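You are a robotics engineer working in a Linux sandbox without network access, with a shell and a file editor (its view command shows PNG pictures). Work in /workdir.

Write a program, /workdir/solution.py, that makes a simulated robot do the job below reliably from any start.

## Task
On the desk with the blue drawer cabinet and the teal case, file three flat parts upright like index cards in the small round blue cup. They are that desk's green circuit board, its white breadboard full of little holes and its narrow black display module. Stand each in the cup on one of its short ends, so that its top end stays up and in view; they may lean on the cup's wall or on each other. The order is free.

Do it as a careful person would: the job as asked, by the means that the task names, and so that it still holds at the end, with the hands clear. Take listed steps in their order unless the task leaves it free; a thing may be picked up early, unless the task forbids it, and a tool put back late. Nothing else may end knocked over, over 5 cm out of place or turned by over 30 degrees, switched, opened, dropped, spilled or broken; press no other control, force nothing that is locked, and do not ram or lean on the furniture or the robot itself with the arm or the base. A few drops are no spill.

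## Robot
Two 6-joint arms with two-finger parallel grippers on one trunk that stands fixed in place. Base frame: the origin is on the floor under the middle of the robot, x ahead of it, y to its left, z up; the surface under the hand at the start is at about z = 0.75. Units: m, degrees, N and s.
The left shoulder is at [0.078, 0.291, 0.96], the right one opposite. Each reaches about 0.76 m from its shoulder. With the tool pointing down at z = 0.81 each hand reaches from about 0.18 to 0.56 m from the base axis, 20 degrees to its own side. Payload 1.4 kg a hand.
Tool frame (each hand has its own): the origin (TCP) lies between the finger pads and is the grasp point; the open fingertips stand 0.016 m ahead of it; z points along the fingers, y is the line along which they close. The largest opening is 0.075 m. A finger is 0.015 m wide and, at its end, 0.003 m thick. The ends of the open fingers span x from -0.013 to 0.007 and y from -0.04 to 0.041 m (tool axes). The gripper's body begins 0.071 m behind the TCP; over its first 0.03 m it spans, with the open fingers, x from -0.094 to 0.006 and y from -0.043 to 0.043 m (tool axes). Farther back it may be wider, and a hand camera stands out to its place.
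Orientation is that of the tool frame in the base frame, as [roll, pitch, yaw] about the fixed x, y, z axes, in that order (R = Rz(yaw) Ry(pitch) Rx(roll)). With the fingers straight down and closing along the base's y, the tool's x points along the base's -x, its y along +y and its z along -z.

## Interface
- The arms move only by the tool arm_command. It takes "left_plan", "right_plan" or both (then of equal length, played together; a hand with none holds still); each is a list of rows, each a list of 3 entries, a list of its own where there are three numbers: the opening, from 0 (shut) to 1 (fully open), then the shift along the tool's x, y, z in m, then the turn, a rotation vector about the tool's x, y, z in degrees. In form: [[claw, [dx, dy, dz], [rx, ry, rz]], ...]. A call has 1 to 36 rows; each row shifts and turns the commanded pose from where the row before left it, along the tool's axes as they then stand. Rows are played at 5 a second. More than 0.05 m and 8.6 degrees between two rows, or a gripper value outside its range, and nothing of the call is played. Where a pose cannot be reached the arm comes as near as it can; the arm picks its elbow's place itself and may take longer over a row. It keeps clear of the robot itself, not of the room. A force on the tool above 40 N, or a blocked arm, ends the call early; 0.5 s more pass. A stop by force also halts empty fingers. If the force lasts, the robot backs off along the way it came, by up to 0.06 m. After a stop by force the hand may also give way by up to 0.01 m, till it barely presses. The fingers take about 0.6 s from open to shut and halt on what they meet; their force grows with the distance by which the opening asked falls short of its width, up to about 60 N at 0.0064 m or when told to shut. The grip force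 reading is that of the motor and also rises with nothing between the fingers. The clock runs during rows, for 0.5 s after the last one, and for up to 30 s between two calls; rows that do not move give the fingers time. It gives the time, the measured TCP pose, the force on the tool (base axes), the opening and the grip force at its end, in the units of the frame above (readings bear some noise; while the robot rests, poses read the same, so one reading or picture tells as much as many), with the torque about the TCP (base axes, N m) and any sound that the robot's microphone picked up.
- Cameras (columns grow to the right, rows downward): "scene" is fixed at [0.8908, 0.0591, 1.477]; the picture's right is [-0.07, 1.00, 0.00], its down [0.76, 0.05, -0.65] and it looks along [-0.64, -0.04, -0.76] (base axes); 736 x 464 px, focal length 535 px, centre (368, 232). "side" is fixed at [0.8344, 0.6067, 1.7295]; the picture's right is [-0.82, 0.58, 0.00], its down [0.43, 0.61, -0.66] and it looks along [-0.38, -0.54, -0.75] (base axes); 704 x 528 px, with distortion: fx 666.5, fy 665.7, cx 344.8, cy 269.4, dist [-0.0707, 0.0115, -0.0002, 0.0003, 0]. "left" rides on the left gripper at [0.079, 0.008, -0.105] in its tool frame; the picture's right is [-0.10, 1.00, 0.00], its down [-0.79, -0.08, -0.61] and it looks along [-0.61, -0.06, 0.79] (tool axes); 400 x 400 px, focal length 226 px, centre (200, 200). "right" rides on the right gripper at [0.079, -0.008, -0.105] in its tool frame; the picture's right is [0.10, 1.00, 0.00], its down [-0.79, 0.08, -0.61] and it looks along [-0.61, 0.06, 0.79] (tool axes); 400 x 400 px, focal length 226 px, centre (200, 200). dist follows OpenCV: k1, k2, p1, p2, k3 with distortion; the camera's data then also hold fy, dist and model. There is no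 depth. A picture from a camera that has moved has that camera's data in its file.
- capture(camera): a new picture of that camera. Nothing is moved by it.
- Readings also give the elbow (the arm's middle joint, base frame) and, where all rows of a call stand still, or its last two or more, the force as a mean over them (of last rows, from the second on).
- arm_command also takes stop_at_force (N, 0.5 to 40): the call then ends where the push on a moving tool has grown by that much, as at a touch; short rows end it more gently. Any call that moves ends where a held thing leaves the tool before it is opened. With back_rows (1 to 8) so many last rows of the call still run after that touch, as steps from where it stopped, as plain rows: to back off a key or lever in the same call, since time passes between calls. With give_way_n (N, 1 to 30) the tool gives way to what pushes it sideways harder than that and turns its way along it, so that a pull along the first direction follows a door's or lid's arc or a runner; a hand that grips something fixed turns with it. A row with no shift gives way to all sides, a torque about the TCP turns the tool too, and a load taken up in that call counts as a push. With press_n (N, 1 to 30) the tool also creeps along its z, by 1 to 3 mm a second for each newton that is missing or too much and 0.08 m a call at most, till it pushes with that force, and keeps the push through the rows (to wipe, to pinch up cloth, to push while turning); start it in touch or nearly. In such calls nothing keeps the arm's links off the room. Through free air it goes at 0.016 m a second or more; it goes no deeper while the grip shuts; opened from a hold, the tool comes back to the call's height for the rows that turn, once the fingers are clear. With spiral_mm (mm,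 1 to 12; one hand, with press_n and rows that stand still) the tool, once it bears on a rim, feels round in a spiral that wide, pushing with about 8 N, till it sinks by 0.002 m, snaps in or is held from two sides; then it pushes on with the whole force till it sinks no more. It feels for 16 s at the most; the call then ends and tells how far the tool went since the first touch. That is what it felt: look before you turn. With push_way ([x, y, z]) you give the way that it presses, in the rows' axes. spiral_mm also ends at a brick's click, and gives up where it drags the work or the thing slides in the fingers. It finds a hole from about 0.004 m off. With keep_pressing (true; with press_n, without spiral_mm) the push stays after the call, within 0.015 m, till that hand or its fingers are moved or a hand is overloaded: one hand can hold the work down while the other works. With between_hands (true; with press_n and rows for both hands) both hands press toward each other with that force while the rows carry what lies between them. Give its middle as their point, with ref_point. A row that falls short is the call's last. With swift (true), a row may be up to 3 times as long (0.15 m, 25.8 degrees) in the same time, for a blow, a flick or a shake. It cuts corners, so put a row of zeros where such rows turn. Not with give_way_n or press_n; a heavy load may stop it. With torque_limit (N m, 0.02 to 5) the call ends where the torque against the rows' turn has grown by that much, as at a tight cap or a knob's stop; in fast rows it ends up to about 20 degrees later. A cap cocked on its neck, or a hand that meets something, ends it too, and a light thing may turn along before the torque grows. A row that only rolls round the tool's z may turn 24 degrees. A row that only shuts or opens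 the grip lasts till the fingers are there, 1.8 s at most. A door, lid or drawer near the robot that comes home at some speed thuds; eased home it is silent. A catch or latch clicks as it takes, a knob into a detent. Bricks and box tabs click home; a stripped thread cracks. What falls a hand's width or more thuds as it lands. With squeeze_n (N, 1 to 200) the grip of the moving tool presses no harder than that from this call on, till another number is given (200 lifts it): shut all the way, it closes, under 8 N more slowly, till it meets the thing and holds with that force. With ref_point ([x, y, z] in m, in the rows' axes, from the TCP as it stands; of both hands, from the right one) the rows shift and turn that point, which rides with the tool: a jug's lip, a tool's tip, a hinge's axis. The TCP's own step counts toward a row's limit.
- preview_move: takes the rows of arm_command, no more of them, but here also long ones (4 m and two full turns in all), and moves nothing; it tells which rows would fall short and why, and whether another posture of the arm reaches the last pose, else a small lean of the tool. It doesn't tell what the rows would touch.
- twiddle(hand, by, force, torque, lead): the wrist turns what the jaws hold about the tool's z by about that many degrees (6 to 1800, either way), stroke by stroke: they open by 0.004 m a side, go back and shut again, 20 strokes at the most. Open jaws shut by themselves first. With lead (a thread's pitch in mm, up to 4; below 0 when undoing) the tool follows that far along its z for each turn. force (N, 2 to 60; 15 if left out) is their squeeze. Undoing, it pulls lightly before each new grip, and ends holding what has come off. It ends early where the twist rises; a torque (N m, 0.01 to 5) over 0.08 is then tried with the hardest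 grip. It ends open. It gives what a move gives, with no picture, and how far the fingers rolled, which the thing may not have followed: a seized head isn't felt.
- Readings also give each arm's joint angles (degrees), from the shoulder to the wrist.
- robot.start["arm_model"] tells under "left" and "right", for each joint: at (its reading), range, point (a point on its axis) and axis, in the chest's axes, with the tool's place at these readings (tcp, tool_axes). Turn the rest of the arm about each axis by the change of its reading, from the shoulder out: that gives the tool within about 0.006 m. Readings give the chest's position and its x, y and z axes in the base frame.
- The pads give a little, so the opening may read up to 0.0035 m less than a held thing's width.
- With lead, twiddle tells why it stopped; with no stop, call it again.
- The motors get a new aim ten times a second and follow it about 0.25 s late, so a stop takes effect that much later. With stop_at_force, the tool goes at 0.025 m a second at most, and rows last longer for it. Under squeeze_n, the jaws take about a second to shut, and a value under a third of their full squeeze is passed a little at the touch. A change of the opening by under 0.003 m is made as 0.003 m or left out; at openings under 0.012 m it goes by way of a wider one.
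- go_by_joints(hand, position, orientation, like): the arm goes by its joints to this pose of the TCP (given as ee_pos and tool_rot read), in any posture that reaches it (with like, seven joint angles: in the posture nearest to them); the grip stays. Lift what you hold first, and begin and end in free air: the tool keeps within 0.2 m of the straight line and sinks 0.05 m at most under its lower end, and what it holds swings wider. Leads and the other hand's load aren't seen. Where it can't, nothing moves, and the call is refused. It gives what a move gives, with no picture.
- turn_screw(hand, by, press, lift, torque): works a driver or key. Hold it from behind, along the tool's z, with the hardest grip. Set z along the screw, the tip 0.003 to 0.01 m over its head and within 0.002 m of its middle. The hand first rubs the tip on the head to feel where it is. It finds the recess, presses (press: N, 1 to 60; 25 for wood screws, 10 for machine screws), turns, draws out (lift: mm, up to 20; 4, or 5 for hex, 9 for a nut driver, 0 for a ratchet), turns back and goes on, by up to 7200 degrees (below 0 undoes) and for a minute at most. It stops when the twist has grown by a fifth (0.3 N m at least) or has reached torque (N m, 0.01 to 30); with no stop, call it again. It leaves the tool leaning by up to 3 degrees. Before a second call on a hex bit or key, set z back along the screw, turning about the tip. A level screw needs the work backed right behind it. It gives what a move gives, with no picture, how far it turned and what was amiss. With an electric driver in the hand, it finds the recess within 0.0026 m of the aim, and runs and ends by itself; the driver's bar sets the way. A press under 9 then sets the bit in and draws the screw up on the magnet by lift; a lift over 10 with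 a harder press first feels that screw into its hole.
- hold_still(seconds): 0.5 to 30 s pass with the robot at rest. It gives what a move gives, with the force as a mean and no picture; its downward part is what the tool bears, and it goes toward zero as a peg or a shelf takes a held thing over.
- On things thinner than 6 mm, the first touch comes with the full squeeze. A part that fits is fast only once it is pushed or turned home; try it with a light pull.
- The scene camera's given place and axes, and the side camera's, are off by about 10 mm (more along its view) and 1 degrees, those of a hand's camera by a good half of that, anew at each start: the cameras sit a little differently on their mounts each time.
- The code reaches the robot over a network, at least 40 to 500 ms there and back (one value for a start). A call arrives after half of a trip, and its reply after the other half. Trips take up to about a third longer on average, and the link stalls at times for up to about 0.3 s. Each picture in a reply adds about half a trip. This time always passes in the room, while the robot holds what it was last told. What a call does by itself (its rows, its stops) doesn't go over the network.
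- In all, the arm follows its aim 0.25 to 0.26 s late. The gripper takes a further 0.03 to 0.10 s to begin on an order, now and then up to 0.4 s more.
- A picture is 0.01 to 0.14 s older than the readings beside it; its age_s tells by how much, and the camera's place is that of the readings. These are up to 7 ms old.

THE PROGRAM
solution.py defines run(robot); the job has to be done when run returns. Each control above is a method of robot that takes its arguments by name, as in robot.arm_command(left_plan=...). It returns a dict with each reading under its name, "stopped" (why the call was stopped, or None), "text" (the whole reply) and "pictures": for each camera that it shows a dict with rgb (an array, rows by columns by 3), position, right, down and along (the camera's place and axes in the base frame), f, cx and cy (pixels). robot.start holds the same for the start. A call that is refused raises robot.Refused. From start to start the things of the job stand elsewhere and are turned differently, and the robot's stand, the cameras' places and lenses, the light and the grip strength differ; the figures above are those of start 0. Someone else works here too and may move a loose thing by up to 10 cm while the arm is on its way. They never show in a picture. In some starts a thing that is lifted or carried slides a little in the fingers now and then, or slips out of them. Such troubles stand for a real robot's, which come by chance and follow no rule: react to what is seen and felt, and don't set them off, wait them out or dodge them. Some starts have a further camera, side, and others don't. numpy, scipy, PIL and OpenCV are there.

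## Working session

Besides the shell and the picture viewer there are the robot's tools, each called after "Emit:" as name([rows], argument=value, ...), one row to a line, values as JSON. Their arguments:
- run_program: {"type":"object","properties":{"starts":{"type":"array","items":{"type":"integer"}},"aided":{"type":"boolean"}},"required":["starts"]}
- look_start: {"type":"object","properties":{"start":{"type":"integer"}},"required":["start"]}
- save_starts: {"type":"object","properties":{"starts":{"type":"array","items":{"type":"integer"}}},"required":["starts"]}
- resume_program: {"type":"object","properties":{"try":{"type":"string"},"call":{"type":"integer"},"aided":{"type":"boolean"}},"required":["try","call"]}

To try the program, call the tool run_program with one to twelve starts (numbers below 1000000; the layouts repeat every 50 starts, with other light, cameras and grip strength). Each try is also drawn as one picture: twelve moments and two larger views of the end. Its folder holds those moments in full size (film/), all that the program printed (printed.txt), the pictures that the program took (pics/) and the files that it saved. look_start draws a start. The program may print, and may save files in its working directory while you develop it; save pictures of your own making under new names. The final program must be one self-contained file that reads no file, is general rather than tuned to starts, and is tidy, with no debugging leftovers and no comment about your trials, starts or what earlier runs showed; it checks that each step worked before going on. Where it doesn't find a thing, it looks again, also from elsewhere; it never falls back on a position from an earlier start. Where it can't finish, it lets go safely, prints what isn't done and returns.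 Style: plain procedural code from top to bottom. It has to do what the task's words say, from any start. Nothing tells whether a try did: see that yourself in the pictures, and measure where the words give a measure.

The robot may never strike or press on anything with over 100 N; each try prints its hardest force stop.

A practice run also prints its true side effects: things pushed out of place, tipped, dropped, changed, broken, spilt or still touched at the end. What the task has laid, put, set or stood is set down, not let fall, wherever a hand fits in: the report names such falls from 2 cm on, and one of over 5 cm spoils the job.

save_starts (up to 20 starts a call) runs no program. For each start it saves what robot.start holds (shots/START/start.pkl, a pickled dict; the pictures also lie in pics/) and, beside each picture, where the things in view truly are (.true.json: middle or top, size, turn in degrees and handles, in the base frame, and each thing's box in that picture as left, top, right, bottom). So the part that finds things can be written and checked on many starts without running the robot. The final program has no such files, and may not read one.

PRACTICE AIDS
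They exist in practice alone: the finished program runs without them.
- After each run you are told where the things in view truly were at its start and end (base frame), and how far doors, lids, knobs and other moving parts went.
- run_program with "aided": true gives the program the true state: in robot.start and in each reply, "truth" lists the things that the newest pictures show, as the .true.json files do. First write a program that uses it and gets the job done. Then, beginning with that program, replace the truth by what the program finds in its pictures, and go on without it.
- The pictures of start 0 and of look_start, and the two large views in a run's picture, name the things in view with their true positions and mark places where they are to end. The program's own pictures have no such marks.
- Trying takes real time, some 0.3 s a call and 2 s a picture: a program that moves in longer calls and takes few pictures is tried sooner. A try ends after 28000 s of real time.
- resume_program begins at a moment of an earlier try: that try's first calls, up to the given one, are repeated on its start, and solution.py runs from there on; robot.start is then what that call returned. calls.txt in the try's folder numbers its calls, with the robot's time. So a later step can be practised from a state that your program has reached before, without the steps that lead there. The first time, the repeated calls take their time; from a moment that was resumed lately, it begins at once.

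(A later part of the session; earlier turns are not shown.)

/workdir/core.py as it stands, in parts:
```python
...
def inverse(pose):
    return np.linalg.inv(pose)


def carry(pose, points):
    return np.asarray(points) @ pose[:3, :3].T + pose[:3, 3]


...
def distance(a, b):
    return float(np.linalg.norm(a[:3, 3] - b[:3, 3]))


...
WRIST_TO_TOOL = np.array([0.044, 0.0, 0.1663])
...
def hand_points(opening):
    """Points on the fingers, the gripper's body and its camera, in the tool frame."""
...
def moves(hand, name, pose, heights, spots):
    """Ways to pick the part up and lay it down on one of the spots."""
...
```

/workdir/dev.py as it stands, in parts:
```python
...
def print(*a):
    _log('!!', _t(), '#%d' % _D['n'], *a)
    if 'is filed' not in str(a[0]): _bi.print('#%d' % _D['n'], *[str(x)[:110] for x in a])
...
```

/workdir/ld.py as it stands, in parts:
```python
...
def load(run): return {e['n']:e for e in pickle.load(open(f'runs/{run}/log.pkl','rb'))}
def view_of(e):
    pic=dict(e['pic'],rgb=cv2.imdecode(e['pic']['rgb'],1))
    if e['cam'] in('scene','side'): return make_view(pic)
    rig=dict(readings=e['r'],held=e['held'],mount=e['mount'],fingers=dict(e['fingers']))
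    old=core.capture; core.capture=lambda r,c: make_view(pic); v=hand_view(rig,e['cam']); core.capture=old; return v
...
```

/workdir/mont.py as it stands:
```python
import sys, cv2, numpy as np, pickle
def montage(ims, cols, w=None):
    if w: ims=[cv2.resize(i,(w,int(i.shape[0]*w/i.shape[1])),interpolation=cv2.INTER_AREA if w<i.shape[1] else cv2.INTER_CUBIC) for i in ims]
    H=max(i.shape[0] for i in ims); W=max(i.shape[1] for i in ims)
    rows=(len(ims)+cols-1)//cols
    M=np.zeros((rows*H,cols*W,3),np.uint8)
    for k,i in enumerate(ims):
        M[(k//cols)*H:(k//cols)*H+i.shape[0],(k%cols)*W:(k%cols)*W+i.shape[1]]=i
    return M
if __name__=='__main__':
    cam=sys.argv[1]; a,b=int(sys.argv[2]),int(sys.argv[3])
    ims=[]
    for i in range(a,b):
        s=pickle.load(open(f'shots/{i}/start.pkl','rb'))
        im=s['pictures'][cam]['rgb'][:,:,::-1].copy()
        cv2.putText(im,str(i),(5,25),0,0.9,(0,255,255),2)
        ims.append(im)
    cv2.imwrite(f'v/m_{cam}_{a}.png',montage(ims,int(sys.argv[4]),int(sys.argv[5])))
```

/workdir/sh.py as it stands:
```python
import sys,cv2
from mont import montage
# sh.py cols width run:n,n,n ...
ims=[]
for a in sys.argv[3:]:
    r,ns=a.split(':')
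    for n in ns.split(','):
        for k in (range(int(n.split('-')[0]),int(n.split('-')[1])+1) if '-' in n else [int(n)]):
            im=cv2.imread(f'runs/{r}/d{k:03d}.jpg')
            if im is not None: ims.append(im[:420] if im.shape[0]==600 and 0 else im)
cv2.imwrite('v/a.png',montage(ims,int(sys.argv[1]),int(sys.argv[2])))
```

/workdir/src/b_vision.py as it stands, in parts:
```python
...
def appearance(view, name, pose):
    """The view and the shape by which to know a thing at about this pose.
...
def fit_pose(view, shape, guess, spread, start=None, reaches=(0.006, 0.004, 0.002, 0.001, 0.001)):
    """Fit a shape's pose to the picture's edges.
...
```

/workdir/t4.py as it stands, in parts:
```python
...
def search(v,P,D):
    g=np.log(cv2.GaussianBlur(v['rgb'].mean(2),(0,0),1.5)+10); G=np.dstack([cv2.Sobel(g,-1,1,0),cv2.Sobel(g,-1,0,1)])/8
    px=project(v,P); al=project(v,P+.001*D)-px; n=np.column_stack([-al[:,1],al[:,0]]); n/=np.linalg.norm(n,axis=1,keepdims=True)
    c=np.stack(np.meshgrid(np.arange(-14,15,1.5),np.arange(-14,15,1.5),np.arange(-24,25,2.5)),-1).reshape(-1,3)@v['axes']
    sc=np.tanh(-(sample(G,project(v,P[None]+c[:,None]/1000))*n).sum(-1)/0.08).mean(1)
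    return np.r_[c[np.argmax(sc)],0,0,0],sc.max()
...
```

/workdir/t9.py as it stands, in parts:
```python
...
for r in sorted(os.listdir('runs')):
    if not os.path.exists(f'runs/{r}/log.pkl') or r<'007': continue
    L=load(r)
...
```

```bash
cd /workdir; s(){ echo "== $1"; grep -B$3 "^!!.*#$2 " runs/014_start$1/log.txt | cut -c1-140; }; s 33 7 4; s 33 69 5; s 33 73 5; s 33 86 5; s 32 39 7; s 7 49 7; s 7 56 4; s 9 22 4; s 7 27 5; s 8 27 5; s 29 34 7
```

```text
== 33
[ 48.0] survey #5 display module scene [658. -96.] -3 TRUE [0.656, -0.078, 0.755] yaw 177.0 tilt 0
STEP move right 2.7 q [ 22.  67.  54.  23. -15. -21.] lean 38 to [ 460. -120.]
[ 63.0]    #6 find 0.58 [ -3.1   9.6 -17.1][-1.3  4.8 -1.9] sup 0.95
[ 71.1]    #7 find 0.65 [5.6 2.7 6.4][-1.7  3.7  0.1] sup 0.91
!! [ 71.1] #7 display module: it is out of reach
== 33
[520.0]    fingers 0.0119 moved [0.1 0.  0.1]
[531.2] survey #67 circuit board scene [ 604. -165.] 134 TRUE [0.609, -0.155, 0.755] yaw 135.0 tilt 0
STEP file right 0.1 q [ 25.  67.  53.  55. -13. 110.] lean 14 to 
[541.9]    #68 find 0.77 [-6.2  5.3 -5.3][ 4.8 -0.7 -1.5] sup 0.98
[546.4]    #69 find 0.74 [  1.7 -11.2   3.2][ 4.7 -0.2  0.4] sup 0.98
!! [546.4] #69 circuit board: it is out of reach
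== 33
[558.6] INCUP False display module TRUE [0.535, 0.061, 0.794] yaw 38.0 tilt 74 breadboard TRUE [0.528, 0.054, 0.796] yaw 38.0 tilt 74
[565.9] survey #71 circuit board scene [ 605. -174.] 134 TRUE [0.609, -0.155, 0.755] yaw 135.0 tilt 0
STEP file right 0.0 q [ 24.  66.  55.  54. -13. 111.] lean 14 to 
[576.6]    #72 find 0.77 [ 0.8  1.2 -6.2][ 4.7 -1.  -1.4] sup 0.98
[583.0]    #73 find 0.72 [  0.5 -12.4   4.5][ 4.4 -0.1  0.3] sup 0.98
!! [583.0] #73 circuit board: it is out of reach
== 33
STEP file right 0.2 q [ 27.  67.  56.  51. -18. 108.] lean 19 to 
[679.6]    #83 find 0.78 [-10.9   8.4  -4.5][ 4.5 -0.3 -1.5] sup 1.00
[682.7]    #84 find 0.73 [  1.3 -11.2   2.9][4.1 0.3 0.3] sup 0.98
[687.3]    #85 find 0.67 [-1.6 -5.9  3.5][-0.7  0.3  0.2] sup 0.95
[691.4]    #86 find 0.66 [-0.6 -4.4  0.4][ 0.5  0.2 -0. ] sup 0.95
!! [691.4] #86 circuit board: it is out of reach
== 32
[240.5] survey #35 circuit board scene [629.  -4.] 6 TRUE [0.625, -0.011, 0.755] yaw 6.0 tilt 0
STEP move right 3.4 q [ 31.  71.  47.  27. -15. -20.] lean 38 to [360.   5.]
[251.0]    #36 find 0.47 [-2.1 -1.4 10.7][1.3 0.7 0.6] sup 0.73
[259.8]    #37 find 0.57 [-3.4  1.9 -1.2][ 1.3 -2.6 -0.8] sup 0.80
[264.6]    #38 find 0.57 [-2.6  0.3  0.1][ 0. -0. -0.] sup 0.75
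[268.6]    touch off [-0.2  0.3 -2.8] [0.  0.  0.1] F [-3.5, -2.8, 2.3]
[268.6]    #39 find 0.55 [20.5 -3.  -7.1][ 0.3 -2.4  0.8] sup 0.75
!! [268.6] #39 circuit board: the fingers didn't come down beside it
== 7
[350.9]    #46 find 0.71 [-5.4 -1.8 -3. ][ 4.7 -1.3  0.2] sup 0.91
[353.8]    #47 find 0.66 [ 0.8 -3.2  0.9][ 0.3 -0.2 -0. ] sup 0.86
[356.3]    #48 find 0.66 [ 0.7 -0.1  0.7][-0.2  0.  -0.1] sup 0.86
[360.1]    TEXT right hand out of reach, approached as far as the arm can: row 1 (row 1: the arm would meet the robot's body; short by 0.004
[361.0]    TEXT right hand out of reach, approached as far as the arm can: row 1 (row 1: the arm would meet the robot's body; short by 0.004
[361.0]    touch off [-0.2 -1.1  8.2] [-0.4 -0.1  0.2] F [0.4, -0.8, 1.7]
[361.0]    #49 find 0.69 [-0.9 -0.7 -1. ][0.  0.  0.1] sup 0.88
!! [361.0] #49 circuit board: the fingers didn't come down beside it
== 7
[426.9]    #56 find 0.62 [-6.6  0.6 10.3][ 2.6  2.  -0. ] sup 0.89
[430.9]    TEXT right hand out of reach, approached as far as the arm can: row 14 (row 14: the arm would meet the robot's body; short by 0.0
[431.8]    TEXT right hand out of reach, approached as far as the arm can: row 1 (row 1: the arm would meet the robot's body; short by 0.011
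[432.7]    TEXT right hand out of reach, approached as far as the arm can: row 1 (row 1: the arm would meet the robot's body; short by 0.01 
!! [432.7] #56 circuit board: something is in the hand's way
== 9
[188.6]    #22 find BACK 0.51 [ 4.3 -8.2 -6.5][ 0.2 -2.   3.5] sup 1.00
[192.7]    TEXT right hand out of reach, approached as far as the arm can: row 13 (row 13: the arm would meet the robot's body; short by 0.0
[193.6]    TEXT right hand out of reach, approached as far as the arm can: row 1 (row 1: the arm would meet the robot's body; short by 0.01 
[194.4]    TEXT right hand out of reach, approached as far as the arm can: row 1 (row 1: the arm would meet the robot's body; short by 0.01 
!! [194.4] #22 display module: something is in the hand's way
== 7
[183.4]    #25 find 0.67 [-1.4 -0.  -1.2][-0.7  0.4 -0. ] sup 0.94
[186.9]    fingers 0.0542 moved [ 1.4 -0.6 -0.3]
[188.3]    #26 hold change [-0.4  0.7  1. ][ 0.1  0.7 -0.9] sup 0.90 w 0.0542 tip [26.8 -0.3  1.5]
[195.8]    #27 hold change [-0.   0.   0.1][0.  0.3 0. ] sup 0.92 w 0.0542 tip [-26.8   0.3   1.3]
[195.8]    #27 track 0.13 [ 0.  0. -0.][ 0. -0. -0.] lean 16.0 true 15
!! [195.8] #27 breadboard: the cup is no longer where it was
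== 8
[170.6]    #25 find 0.74 [ 0.9 -0.7 -0.7][-0.  -0.1  0.1] sup 0.99
[174.1]    fingers 0.0542 moved [0.  0.3 0. ]
[175.5]    #26 hold change [ 0.3 -0.6  0.6][ 0.2  0.7 -0.9] sup 0.95 w 0.0542 tip [-23.4   0.3   1.2]
[187.8]    #27 hold change [ 0.1  0.  -0. ][ 0.2 -1.   0.1] sup 0.90 w 0.0542 tip [-23.5   0.3   1.7]
[187.8]    #27 track 0.58 [-0.6 -1.6  1.3][-0.2 -0.1  0. ] lean 17.0 true 17
!! [187.8] #27 breadboard: the cup is no longer where it was
== 29
[273.5]    #29 find 0.65 [ 2.9 -0.6 -1. ][-0.3 -1.  -2.4] sup 0.92
[282.6]    #30 find 0.52 [-4.   1.6  6.8][ 0.7 -0.5  1. ] sup 0.83
[284.3]    #31 find 0.41 [ 2.5 -2.3 -1.4][0.6 0.7 0.1] sup 0.77
[289.1]    #32 find 0.49 [-4.9  0.6  0.2][-0.1 -0.7 -0.3] sup 0.83
[294.1]    #33 find 0.45 [-0.1 -0.3 -0. ][-0.2  0.   0.1] sup 0.81
[297.2]    touch off [2.8 0.7 0.1] [ 0.5 -0.5 -0.2] F [-0.7, 0.1, 1.7]
[297.2]    #34 find 0.30 [14.4 -0.2 -0.7][-3.4  1.1  0. ] sup 0.72
!! [297.2] #34 display module: the fingers didn't come down beside it
```

```bash
cd /workdir; python3 sh.py 4 450 014_start32:38,39 014_start7:48,49,56,27 014_start8:27 014_start9:22,62 014_start29:33,34 014_start33:69
```

```text
(no output)
```

View /workdir/v/a.png

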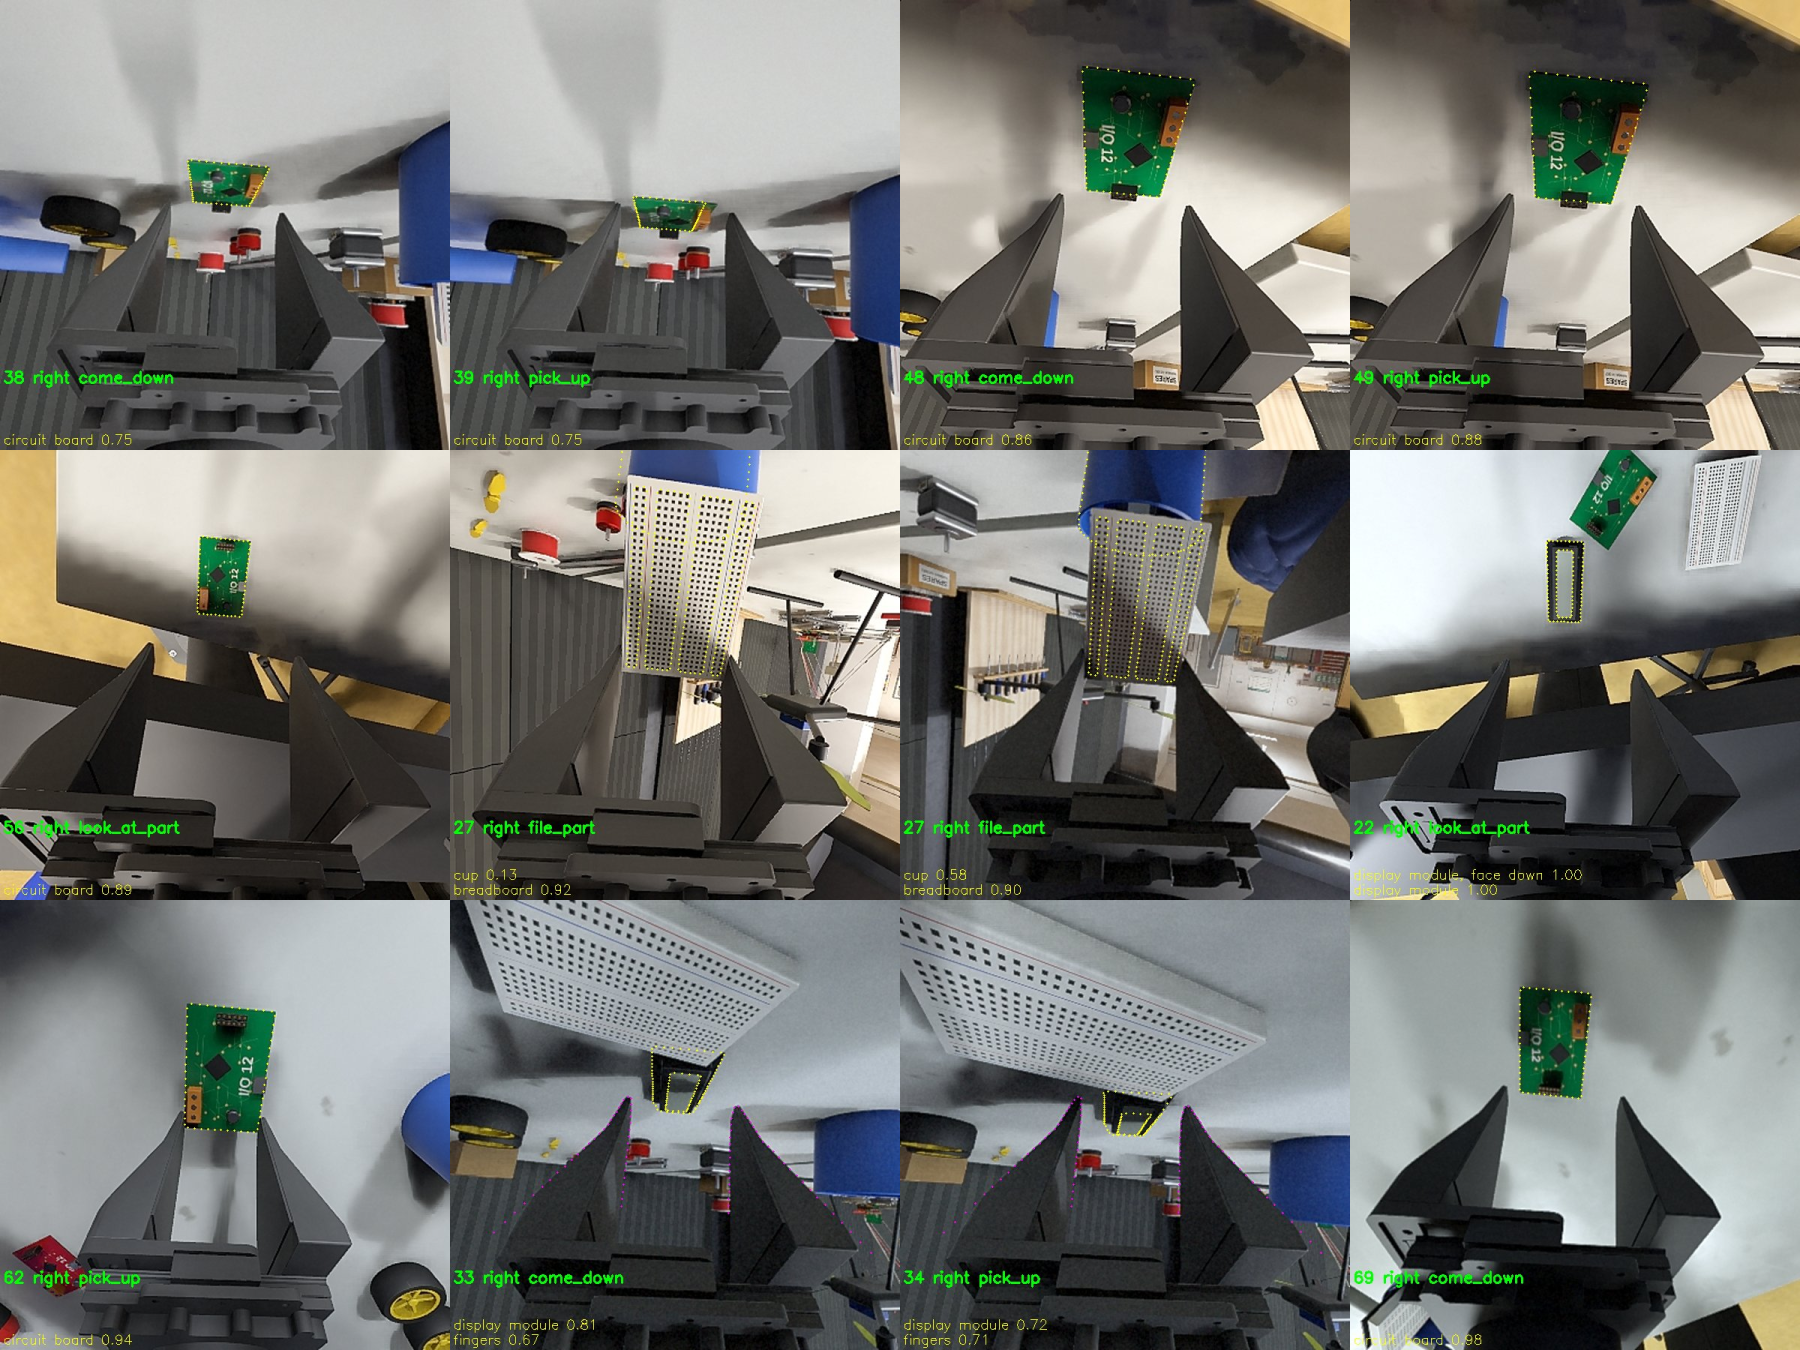

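```bash
cd /workdir; cat e5.py; cat > t11.py <<'E'
from ld import *
import os
rows=[]
for r in sorted(os.listdir('runs')):
    if not os.path.exists(f'runs/{r}/moves.pkl'): continue
    for m in pickle.load(open(f'runs/{r}/moves.pkl','rb')):
        T=m['tool']; w=carry(T,-WRIST_TO_TOOL); P=carry(T,hand_points(0.06))
        link=carry(T,[-0.044,0,-0.24])
        rows.append((round(w[0],3),"BODY" if "robot's body" in m['text'] else '',r,m['n'],m['hand'],w.round(3).tolist(),'minx %.3f'%P[:,0].min(),np.round(m['q']).tolist(),m['who'][2:4],m['text'][m['text'].find('row'):][:90] if "robot's body" in m['text'] else ''))
for x in rows:
    if x[1]: print(*x[1:])
print()
seen=set()
for x in sorted(r for r in rows if not r[1] and abs(r[5][1])<0.2 and r[5][2]<1.05):
    if (x[2],x[3]//4) not in seen and len(seen)<14: seen.add((x[2],x[3]//4)); print(*x[2:])
E
python3 t11.py | cut -c1-230
```

```text
from core import *
import core,pickle,sys,time
from ev1 import truths
from mont import montage
np.set_printoptions(precision=2,suppress=True,linewidth=170)
K={'breadboard':'breadboard','display module':'display','circuit board':'circuit board','cup':'cup'}
for i in (eval(sys.argv[1])):
    s=pickle.load(open(f'shots/{i}/start.pkl','rb')); v=make_view(s['pictures']['scene']); T=truths(i); t0=time.time()
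    th={n:on_desk(T[k][0],T[k][1]) for n,k in K.items()}
    c=sightings(v,'cup',WORK_AREA)[0][1]; eye=v['camera'][:3,3]; c=eye+(c[:3,3]-eye)*(DESK-eye[2])/(c[2,3]-eye[2]); v['camera'][:2,3]+=th['cup'][:2,3]-c[:2]
    hand=choose_filing(th['cup'],height_map(v,th,'cup')); out=f'{i:2d} {hand["hand"]} {hand["way"]-bearing(hand["hand"],th["cup"]):.0f} {hand["tilts"]}'
    for n in PARTS:
        out+=' |'; H=height_map(v,th,n); p=th[n]
        for k in range(4):
            try: st=choose_step(hand,n,p,H,[])
            except Setback as e: out+=' NONE'; break
            q,sp=solve_arm(st['hand'],st['tool']); out+=' %s%s%.1f'%(st['kind'][0].upper(),st['hand'][0],st['cost'])
            if st['kind']!='file': out+='(%d,%d)'%(np.degrees(np.arccos(-st['tool'][2,2])),100*distance(p,st['target']))
            if st['kind']=='file': break
            p=st['target']
        del th[n]
    print(out,'%.0fs'%(time.time()-t0),flush=True)

014_start7 56 right [0.116, 0.099, 0.995] minx 0.083 [82.0, 33.0, 0.0, 98.0, 37.0, 108.0, -111.0] ['glide', 'glide'] 
014_start9 22 right [0.176, -0.007, 0.992] minx 0.142 [68.0, 17.0, 0.0, 122.0, 30.0, 104.0, -105.0] ['travel', 'come_down'] 
014_start8 54 right [0.185, 0.016, 1.025] minx 0.161 [68.0, 13.0, 0.0, 130.0, -25.0, 94.0, -1.0] ['travel', 'file_part'] 
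014_start8 36 right [0.191, 0.027, 1.029] minx 0.171 [68.0, 14.0, 0.0, 126.0, -23.0, 94.0, -2.0] ['travel', 'file_part'] 
014_start8 26 right [0.192, 0.029, 1.027] minx 0.171 [68.0, 15.0, 0.0, 125.0, -20.0, 94.0, -3.0] ['travel', 'file_part'] 
014_start8 13 right [0.194, 0.036, 1.029] minx 0.171 [68.0, 16.0, 0.0, 124.0, -22.0, 93.0, -1.0] ['travel', 'file_part'] 
014_start8 41 right [0.195, 0.023, 1.022] minx 0.174 [67.0, 15.0, 0.0, 128.0, -30.0, 92.0, -2.0] ['glide', 'glide'] 
014_start8 59 right [0.198, 0.011, 1.018] minx 0.173 [66.0, 14.0, 0.0, 131.0, -29.0, 90.0, -1.0] ['glide', 'glide'] 
014_start8 1 right [0.204, 0.002, 1.026] minx 0.162 [64.0, 11.0, 0.0, 128.0, -10.0, 90.0, 0.0] ['travel', 'look_at_cup'] 
014_start8 28 right [0.205, 0.031, 1.026] minx 0.164 [66.0, 16.0, 0.0, 121.0, -7.0, 90.0, 1.0] ['travel', 'look_at_cup'] 
014_start8 19 right [0.207, 0.046, 1.038] minx 0.182 [67.0, 18.0, 0.0, 119.0, -16.0, 92.0, -2.0] ['glide', 'glide'] 
014_start8 47 right [0.211, 0.035, 1.024] minx 0.171 [66.0, 18.0, 0.0, 120.0, -8.0, 90.0, -0.0] ['travel', 'look_at_cup'] 
014_start9 11 right [0.213, 0.051, 0.957] minx 0.175 [66.0, 35.0, 0.0, 104.0, 37.0, 104.0, -105.0] ['travel', 'come_down'] 
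014_start9 12 right [0.215, 0.052, 0.999] minx 0.175 [66.0, 31.0, 0.0, 100.0, 46.0, 103.0, -104.0] ['glide', 'glide'] 
```

```bash
cd /workdir; grep -l "robot's body" runs/*/log.txt; cat > t11.py <<'E'
from ld import *
for r,ns in (('014_start7',(48,53,56)),('014_start9',(11,12,22))):
    for m in pickle.load(open(f'runs/{r}/moves.pkl','rb')):
        if m['n'] in ns and 'park' not in m['who'] and 'look_at' not in str(m['who']):
            T=m['tool']; w=carry(T,-WRIST_TO_TOOL); P=carry(T,hand_points(0.06)); i=np.argmin(P[:,0])
            print(r[4:],m['n'],m['who'][2:4],'tcp',T[:3,3].round(3).tolist(),'w',w.round(3).tolist(),'minx',P[i].round(3).tolist(),np.round(m['q']).astype(int).tolist())
E
python3 t11.py; grep -h "robot's body" runs/*/log.txt | cut -c1-8,70-200; (OMP_NUM_THREADS=1 python3 e5.py "range(0,20)" > o1.txt & OMP_NUM_THREADS=1 python3 e5.py "range(20,40)" > o2.txt; wait); cat o1.txt o2.txt | cut -c1-150
```

```text
runs/008_start18/log.txt
runs/014_start7/log.txt
runs/014_start9/log.txt
start7 48 ['glide', 'glide'] tcp [0.27, 0.126, 0.792] w [0.267, 0.109, 0.963] minx [0.147, 0.111, 0.887] [63, 46, 0, 83, 36, 100, 51]
start7 48 ['glide', 'glide'] tcp [0.269, 0.125, 0.789] w [0.267, 0.109, 0.961] minx [0.146, 0.111, 0.885] [63, 47, 0, 83, 36, 100, 51]
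start7 48 ['glide', 'glide'] tcp [0.269, 0.125, 0.789] w [0.267, 0.109, 0.961] minx [0.146, 0.111, 0.885] [63, 47, 0, 83, 36, 100, 51]
start7 48 ['glide', 'glide'] tcp [0.269, 0.125, 0.789] w [0.267, 0.108, 0.96] minx [0.146, 0.111, 0.884] [63, 47, 0, 83, 36, 100, 51]
start7 53 ['glide', 'glide'] tcp [0.267, 0.126, 0.791] w [0.265, 0.11, 0.962] minx [0.144, 0.112, 0.886] [64, 47, 0, 82, 37, 100, 51]
start7 53 ['glide', 'glide'] tcp [0.267, 0.126, 0.791] w [0.265, 0.11, 0.962] minx [0.144, 0.112, 0.886] [64, 47, 0, 82, 37, 100, 51]
start7 53 ['glide', 'glide'] tcp [0.267, 0.126, 0.79] w [0.265, 0.111, 0.962] minx [0.144, 0.112, 0.886] [64, 47, 0, 82, 37, 100, 51]
start7 56 ['travel', 'come_down'] tcp [0.211, 0.133, 0.856] w [0.116, 0.1, 0.995] minx [0.083, 0.144, 0.92] [82, 33, 0, 98, 37, 108, -111]
start7 56 ['glide', 'glide'] tcp [0.211, 0.133, 0.856] w [0.116, 0.099, 0.995] minx [0.083, 0.144, 0.92] [82, 33, 0, 98, 37, 108, -111]
start7 56 ['glide', 'glide'] tcp [0.211, 0.133, 0.856] w [0.116, 0.099, 0.995] minx [0.083, 0.144, 0.92] [82, 33, 0, 98, 37, 108, -111]
start9 11 ['travel', 'come_down'] tcp [0.296, 0.038, 0.807] w [0.213, 0.051, 0.957] minx [0.175, 0.014, 0.88] [66, 35, 0, 104, 37, 104, -105]
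start9 11 ['glide', 'glide'] tcp [0.295, 0.038, 0.806] w [0.213, 0.053, 0.957] minx [0.174, 0.015, 0.881] [66, 36, 0, 103, 38, 104, -104]
start9 12 ['glide', 'glide'] tcp [0.296, 0.038, 0.848] w [0.215, 0.052, 0.999] minx [0.175, 0.015, 0.922] [66, 31, 0, 100, 46, 103, -104]
start9 22 ['travel', 'come_down'] tcp [0.265, -0.001, 0.844] w [0.176, -0.007, 0.992] minx [0.142, -0.038, 0.91] [68, 17, 0, 122, 30, 104, -105]
start9 22 ['glide', 'glide'] tcp [0.266, -0.003, 0.843] w [0.177, -0.008, 0.991] minx [0.143, -0.039, 0.909] [68, 17, 0, 123, 30, 104, -105]
start9 22 ['glide', 'glide'] tcp [0.266, -0.002, 0.843] w [0.177, -0.008, 0.991] minx [0.143, -0.039, 0.909] [68, 17, 0, 123, 30, 104, -106]
[285.8]  can: row 3 (row 3: the arm would meet the robot's body; short by 0.008 m and 0.0 degrees)
[360.1]  can: row 1 (row 1: the arm would meet the robot's body; short by 0.004 m and 0.0 degrees)
[361.0]  can: row 1 (row 1: the arm would meet the robot's body; short by 0.004 m and 0.0 degrees)
[400.8]  can: row 3 (row 3: the arm would meet the robot's body; short by 0.003 m and 0.0 degrees)
[401.7]  can: row 1 (row 1: the arm would meet the robot's body; short by 0.004 m and 1.0 degrees)
[402.6]  can: row 1 (row 1: the arm would meet the robot's body; short by 0.004 m and 0.0 degrees)
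[430.9]  can: row 14 (row 14: the arm would meet the robot's body; short by 0.02 m and 3.0 degrees)
[431.8]  can: row 1 (row 1: the arm would meet the robot's body; short by 0.011 m and 2.0 degrees)
[432.7]  can: row 1 (row 1: the arm would meet the robot's body; short by 0.01 m and 1.0 degrees)
[192.7]  can: row 13 (row 13: the arm would meet the robot's body; short by 0.015 m and 3.0 degrees)
[193.6]  can: row 1 (row 1: the arm would meet the robot's body; short by 0.01 m and 2.0 degrees)
[194.4]  can: row 1 (row 1: the arm would meet the robot's body; short by 0.01 m and 2.0 degrees)
 0 right 0 [14, 10] | Mr2.5(38,24) Fr0.0 | Fr0.0 | Mr2.0(27,10) Fr0.0 1s
 1 right 0 [14, 10, 19] | Dl9.1(50,9) Dr4.6(50,6) Mr2.6(38,19) Fr0.0 | Mr3.2(27,33) Fr0.0 | Mr2.3(14,23) Fr0.0 2s
 2 right 0 [14, 10, 19] | Mr1.9(0,12) Fr0.0 | Fr0.0 | Mr1.8(14,1) Fr0.0 1s
 3 right 0 [14, 10, 19] | Fr0.0 | Fr0.0 | Fr0.0 0s
 4 right 0 [14, 10, 19] | Dr2.4(25,6) Fr0.0 | Fr0.3 | Mr2.0(27,9) Fr0.0 1s
 5 right 0 [14, 10, 19] | Dr4.5(40,6) Mr2.5(38,18) Fr0.0 | Mr3.0(14,16) Fr0.0 | Mr2.5(27,12) Fr0.0 2s
 6 right 0 [14, 10, 19, 5] | Mr2.2(38,19) Fr0.0 | Fr0.2 | Dr5.2(40,15) Mr1.9(14,11) Fr0.0 1s
 7 right 0 [14, 10, 19] | Mr1.6(0,1) Fr0.0 | Fr0.2 | Mr2.6(0,20) Fr0.0 1s
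 8 right 0 [14, 10, 19] | Fr0.8 | Fr0.0 | Fr0.8 0s
 9 right 0 [14, 10, 19] | Mr2.1(27,10) Fr0.0 | Fr0.0 | Fr0.0 1s
10 right 0 [5, 0] | Mr2.4(14,16) Fr0.5 | Fr2.0 | Mr2.4(14,6) Fr0.5 1s
11 right 0 [14, 10, 19] | Dl4.7(40,15) Fr1.4 | Fr0.0 | Mr2.1(27,25) Fr0.0 1s
12 left 36 [14, 10] | Dr4.0(25,15) Fl1.4 | Mr2.0(14,25) Fl0.0 | Dr3.0(40,15) Fl0.3 1s
13 right 0 [14, 10, 19] | Fr0.0 | Fr0.8 | Fr0.0 0s
14 right 0 [14, 10, 19] | Mr2.1(14,9) Fr0.0 | Fr0.2 | Fr0.8 1s
15 right 0 [14, 10, 19, 5] | Fr0.9 | Mr1.7(0,7) Fr0.0 | Mr1.6(0,2) Fr0.0 1s
16 right 0 [14, 10, 19] | Fr0.2 | Fr0.2 | Mr1.9(14,5) Fr0.0 1s
17 right 0 [14, 10, 19, 5] | Fr0.0 | Fr0.5 | Mr2.2(27,13) Fr0.0 1s
18 right 0 [14, 10, 19] | Fr0.0 | Fr0.0 | Fr0.0 0s
19 right 0 [14, 10, 19, 5] | Mr2.3(27,17) Fr0.0 | Fr0.4 | Fr0.0 1s
20 right 0 [14, 10, 19] | Dr23.7(56,2) Dr15.2(56,12) Dr9.1(40,11) Dr2.8(25,11) | Mr1.8(14,7) Fr0.0 | Mr2.2(27,10) Fr0.0 2s
21 right 0 [14, 10, 19] | Fr0.0 | Fr0.0 | Mr2.0(27,4) Fr0.0 1s
22 right 0 [14, 10, 19] | Mr2.0(27,13) Fr0.0 | Mr1.9(0,3) Fr0.0 | Mr2.7(38,34) Fr0.0 1s
23 right 0 [14, 10, 19] | Dl4.5(25,3) Ml3.4(38,20) Fr0.0 | Dr4.5(40,11) Fr1.0 | Mr2.7(27,3) Fr0.0 2s
24 right 0 [14, 10, 19] | Mr2.2(38,26) Fr0.0 | Fr0.0 | Fr0.8 1s
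25 right 0 [14, 10, 19] | Mr2.7(38,26) Fr0.0 | Mr1.6(0,2) Fr0.0 | Fr0.0 1s
26 right 0 [14, 10, 19] | Mr2.1(27,20) Fr0.0 | Fr0.1 | Mr1.7(0,0) Fr0.0 1s
27 right 0 [14, 10, 19] | Fr0.0 | Fr0.0 | Mr1.8(0,3) Fr0.0 1s
28 right 0 [14, 10, 19, 5] | Fr0.0 | Mr2.2(0,6) Fr0.0 | Mr2.8(38,15) Fr0.0 1s
29 right 0 [14, 10, 19] | Dr10.3(40,3) Dr11.1(40,3) Dr9.2(40,2) Mr6.0(38,15) | Dr2.5(25,9) Fr0.1 | Dr3.2(25,12) Fr0.2 3s
30 right 0 [14, 10, 19, 5] | Fr2.0 | Fr0.0 | Mr2.2(27,27) Fr0.0 1s
31 right 0 [14, 10, 19] | Fr0.0 | Fr0.0 | Fr0.2 0s
32 right 0 [14, 10, 19] | Mr2.2(27,19) Fr0.0 | Fr0.7 | Mr5.6(38,24) Fr0.0 1s
33 right 0 [14, 10, 19] | Mr3.2(38,22) Fr0.0 | Mr2.5(27,11) Fr0.0 | Ml9.3(38,20) Fr0.0 2s
34 right 0 [5] | Mr3.7(38,12) Fr0.5 | Dr4.6(40,8) Mr3.2(27,12) Fr0.5 | Mr3.4(38,11) Fr0.5 2s
35 right 0 [14, 10, 19] | Dr5.0(40,9) Mr3.9(38,18) Fr0.0 | Dr2.6(25,3) Fr0.2 | Fr0.0 1s
36 right 0 [14, 10, 19] | Fr0.0 | Fr0.3 | Fr1.8 1s
37 right 0 [14, 10, 19] | Mr2.5(38,16) Fr0.0 | Fr0.1 | Mr2.9(38,24) Fr0.0 1s
38 right 0 [14, 10, 19, 5] | Mr1.9(14,4) Fr0.0 | Fr0.2 | Fr0.2 1s
39 right 0 [14, 10, 19] | Fr0.8 | Fr1.4 | Mr1.6(0,3) Fr0.0 1s
```

```bash
cd /workdir; cat > t12.py <<'E'
from ld import *
import os,re
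for r in sorted(os.listdir('runs')):
    if r<'011' or r[:3]=='012' or not os.path.exists(f'runs/{r}/log.txt'): continue
    out=[];cur=None
    for l in open(f'runs/{r}/log.txt'):
        if 'survey' in l: cur=l.split()[l.split().index('survey')+2][0]; first=True
        m=re.search(r'track (\d\.\d\d)',l)
        if m:
            if first: out.append(' |'+cur); first=False
            out.append(m.group(1)[2:] if m.group(1)[0]=='0' else '**')
    print(r[1:3]+'/'+r[9:],*out)
# local against global fit at pick_up
for r in sorted(os.listdir('runs')):
    if r<'013' or not os.path.exists(f'runs/{r}/log.pkl'): continue
    o=[]
    for n,e in load(r).items():
        if 'pick_up' in e['tag']:
            for c in e['calls']:
                if c[0]=='find':
                    _,name,exp,(cert,P)=c; v=view_of(e)
                    Q,s=fit_pose(*appearance(v,name,exp),exp,(0.004,0.004,0.003,2,2,4))
                    if distance(P,Q)>0.0025 or s<0.7: o.append('#%d %s g%s l%s %.2f'%(n,name[0]+'B'*(len(name)>15),(inverse(exp)@P)[:3,3]*1000,(inverse(exp)@Q)[:3,3]*1000,s))
    if o: print(r,*o,sep='\n   ')
E
OMP_NUM_THREADS=1 python3 t12.py
```

```text
11/0  |d 85 91 ** 89 88 83  |b 83 87 85 87 94 **  |c ** 96 92 89 86
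11/1  |d 74 88 83 89 82 93  |b 78 64 83 78 91 98 98  |c 97 78 86 93 90 87
11/12  |d 81 67 79 85 91  |b ** ** 88 83 84 89  |c 94 87 94 83 94
11/34  |d 92 92 90 ** 97 73  |b ** 86 85 96 77 77  |c 88 92 85 82 80 84
13/0  |d 95 ** 89 86 96  |b 94 93 96 91 93  |c 81 87 90 95 72
13/10  |d 91  |d 87  |d 86 95 92 92 70 82  |b 93 73 77 91 76  |c ** 61 76 80 69
13/11  |d 97  |d 95 89 91 ** 90 92  |b ** ** 92 97 92  |c ** 96 89 96 91
13/20  |b 85 93 83 97 93  |c 97 88 ** 88 91
13/3  |d 97 ** ** 82 92 83  |b ** 71 86 91 93  |c 84 92 89 85 88
13/5  |d 77 ** 84 97 88  |b 86 78 81 95 93  |c 97 82 88 93 92
14/23  |d 77 81 83 93 92 79  |b 78 57 91 94 93  |c 92 78 88 93 85
14/29  |d 84 78 86 84 88  |b 74 85 77 86 91  |c 93 75 74 87 83
14/32  |d ** 96 ** ** 96 93  |b 97 90 ** ** 96  |c 98 97 ** 91 89
14/33  |d ** ** 94 98 90  |b ** 41 66 95 87  |c ** 89 97 94 92
14/35  |d 85 96 85 98 90  |b 94 85 94 95 96  |c 97 85 95 94 82
14/4  |d 97 94 88 95 87  |b ** ** 85 92 86 94  |c ** 73 94 83 92
14/6  |d 92 ** ** 94 86 90  |b 64 71 83 ** ** **  |c 96 82 82 86 98 96
14/7  |d 93 ** 96 ** 91  |b 13  |b 85 78 ** ** 95  |c ** 95 ** 91 87
14/8  |d 79 66 ** 83 70 87  |b 58  |b 58 89 74 61 98  |c 79 64 66 91 83
14/9  |d ** 98 90 ** ** 92 93  |b 97 92 ** ** 95  |c 98 92 98 98 94
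013_start10
   #65 dB g[ 3.1  2.1 -3.6] l[ 2.9  2.1 -3.4] 0.66
014_start29
   #34 d g[14.4 -0.2 -0.7] l[ 2.8 -0.2 -0.2] 0.78
   #45 d g[ 6.4  0.7 -2.5] l[ 5.3  0.5 -2.2] 0.56
   #70 dB g[-3.7 -0.4 19.7] l[-0.4  0.6  0.1] 0.57
014_start32
   #39 c g[20.5 -3.  -7.1] l[-1.9 -0.7 -0.3] 0.73
   #45 c g[20.8 -4.8 -7.2] l[-1.  -2.4 -0.7] 0.71
```

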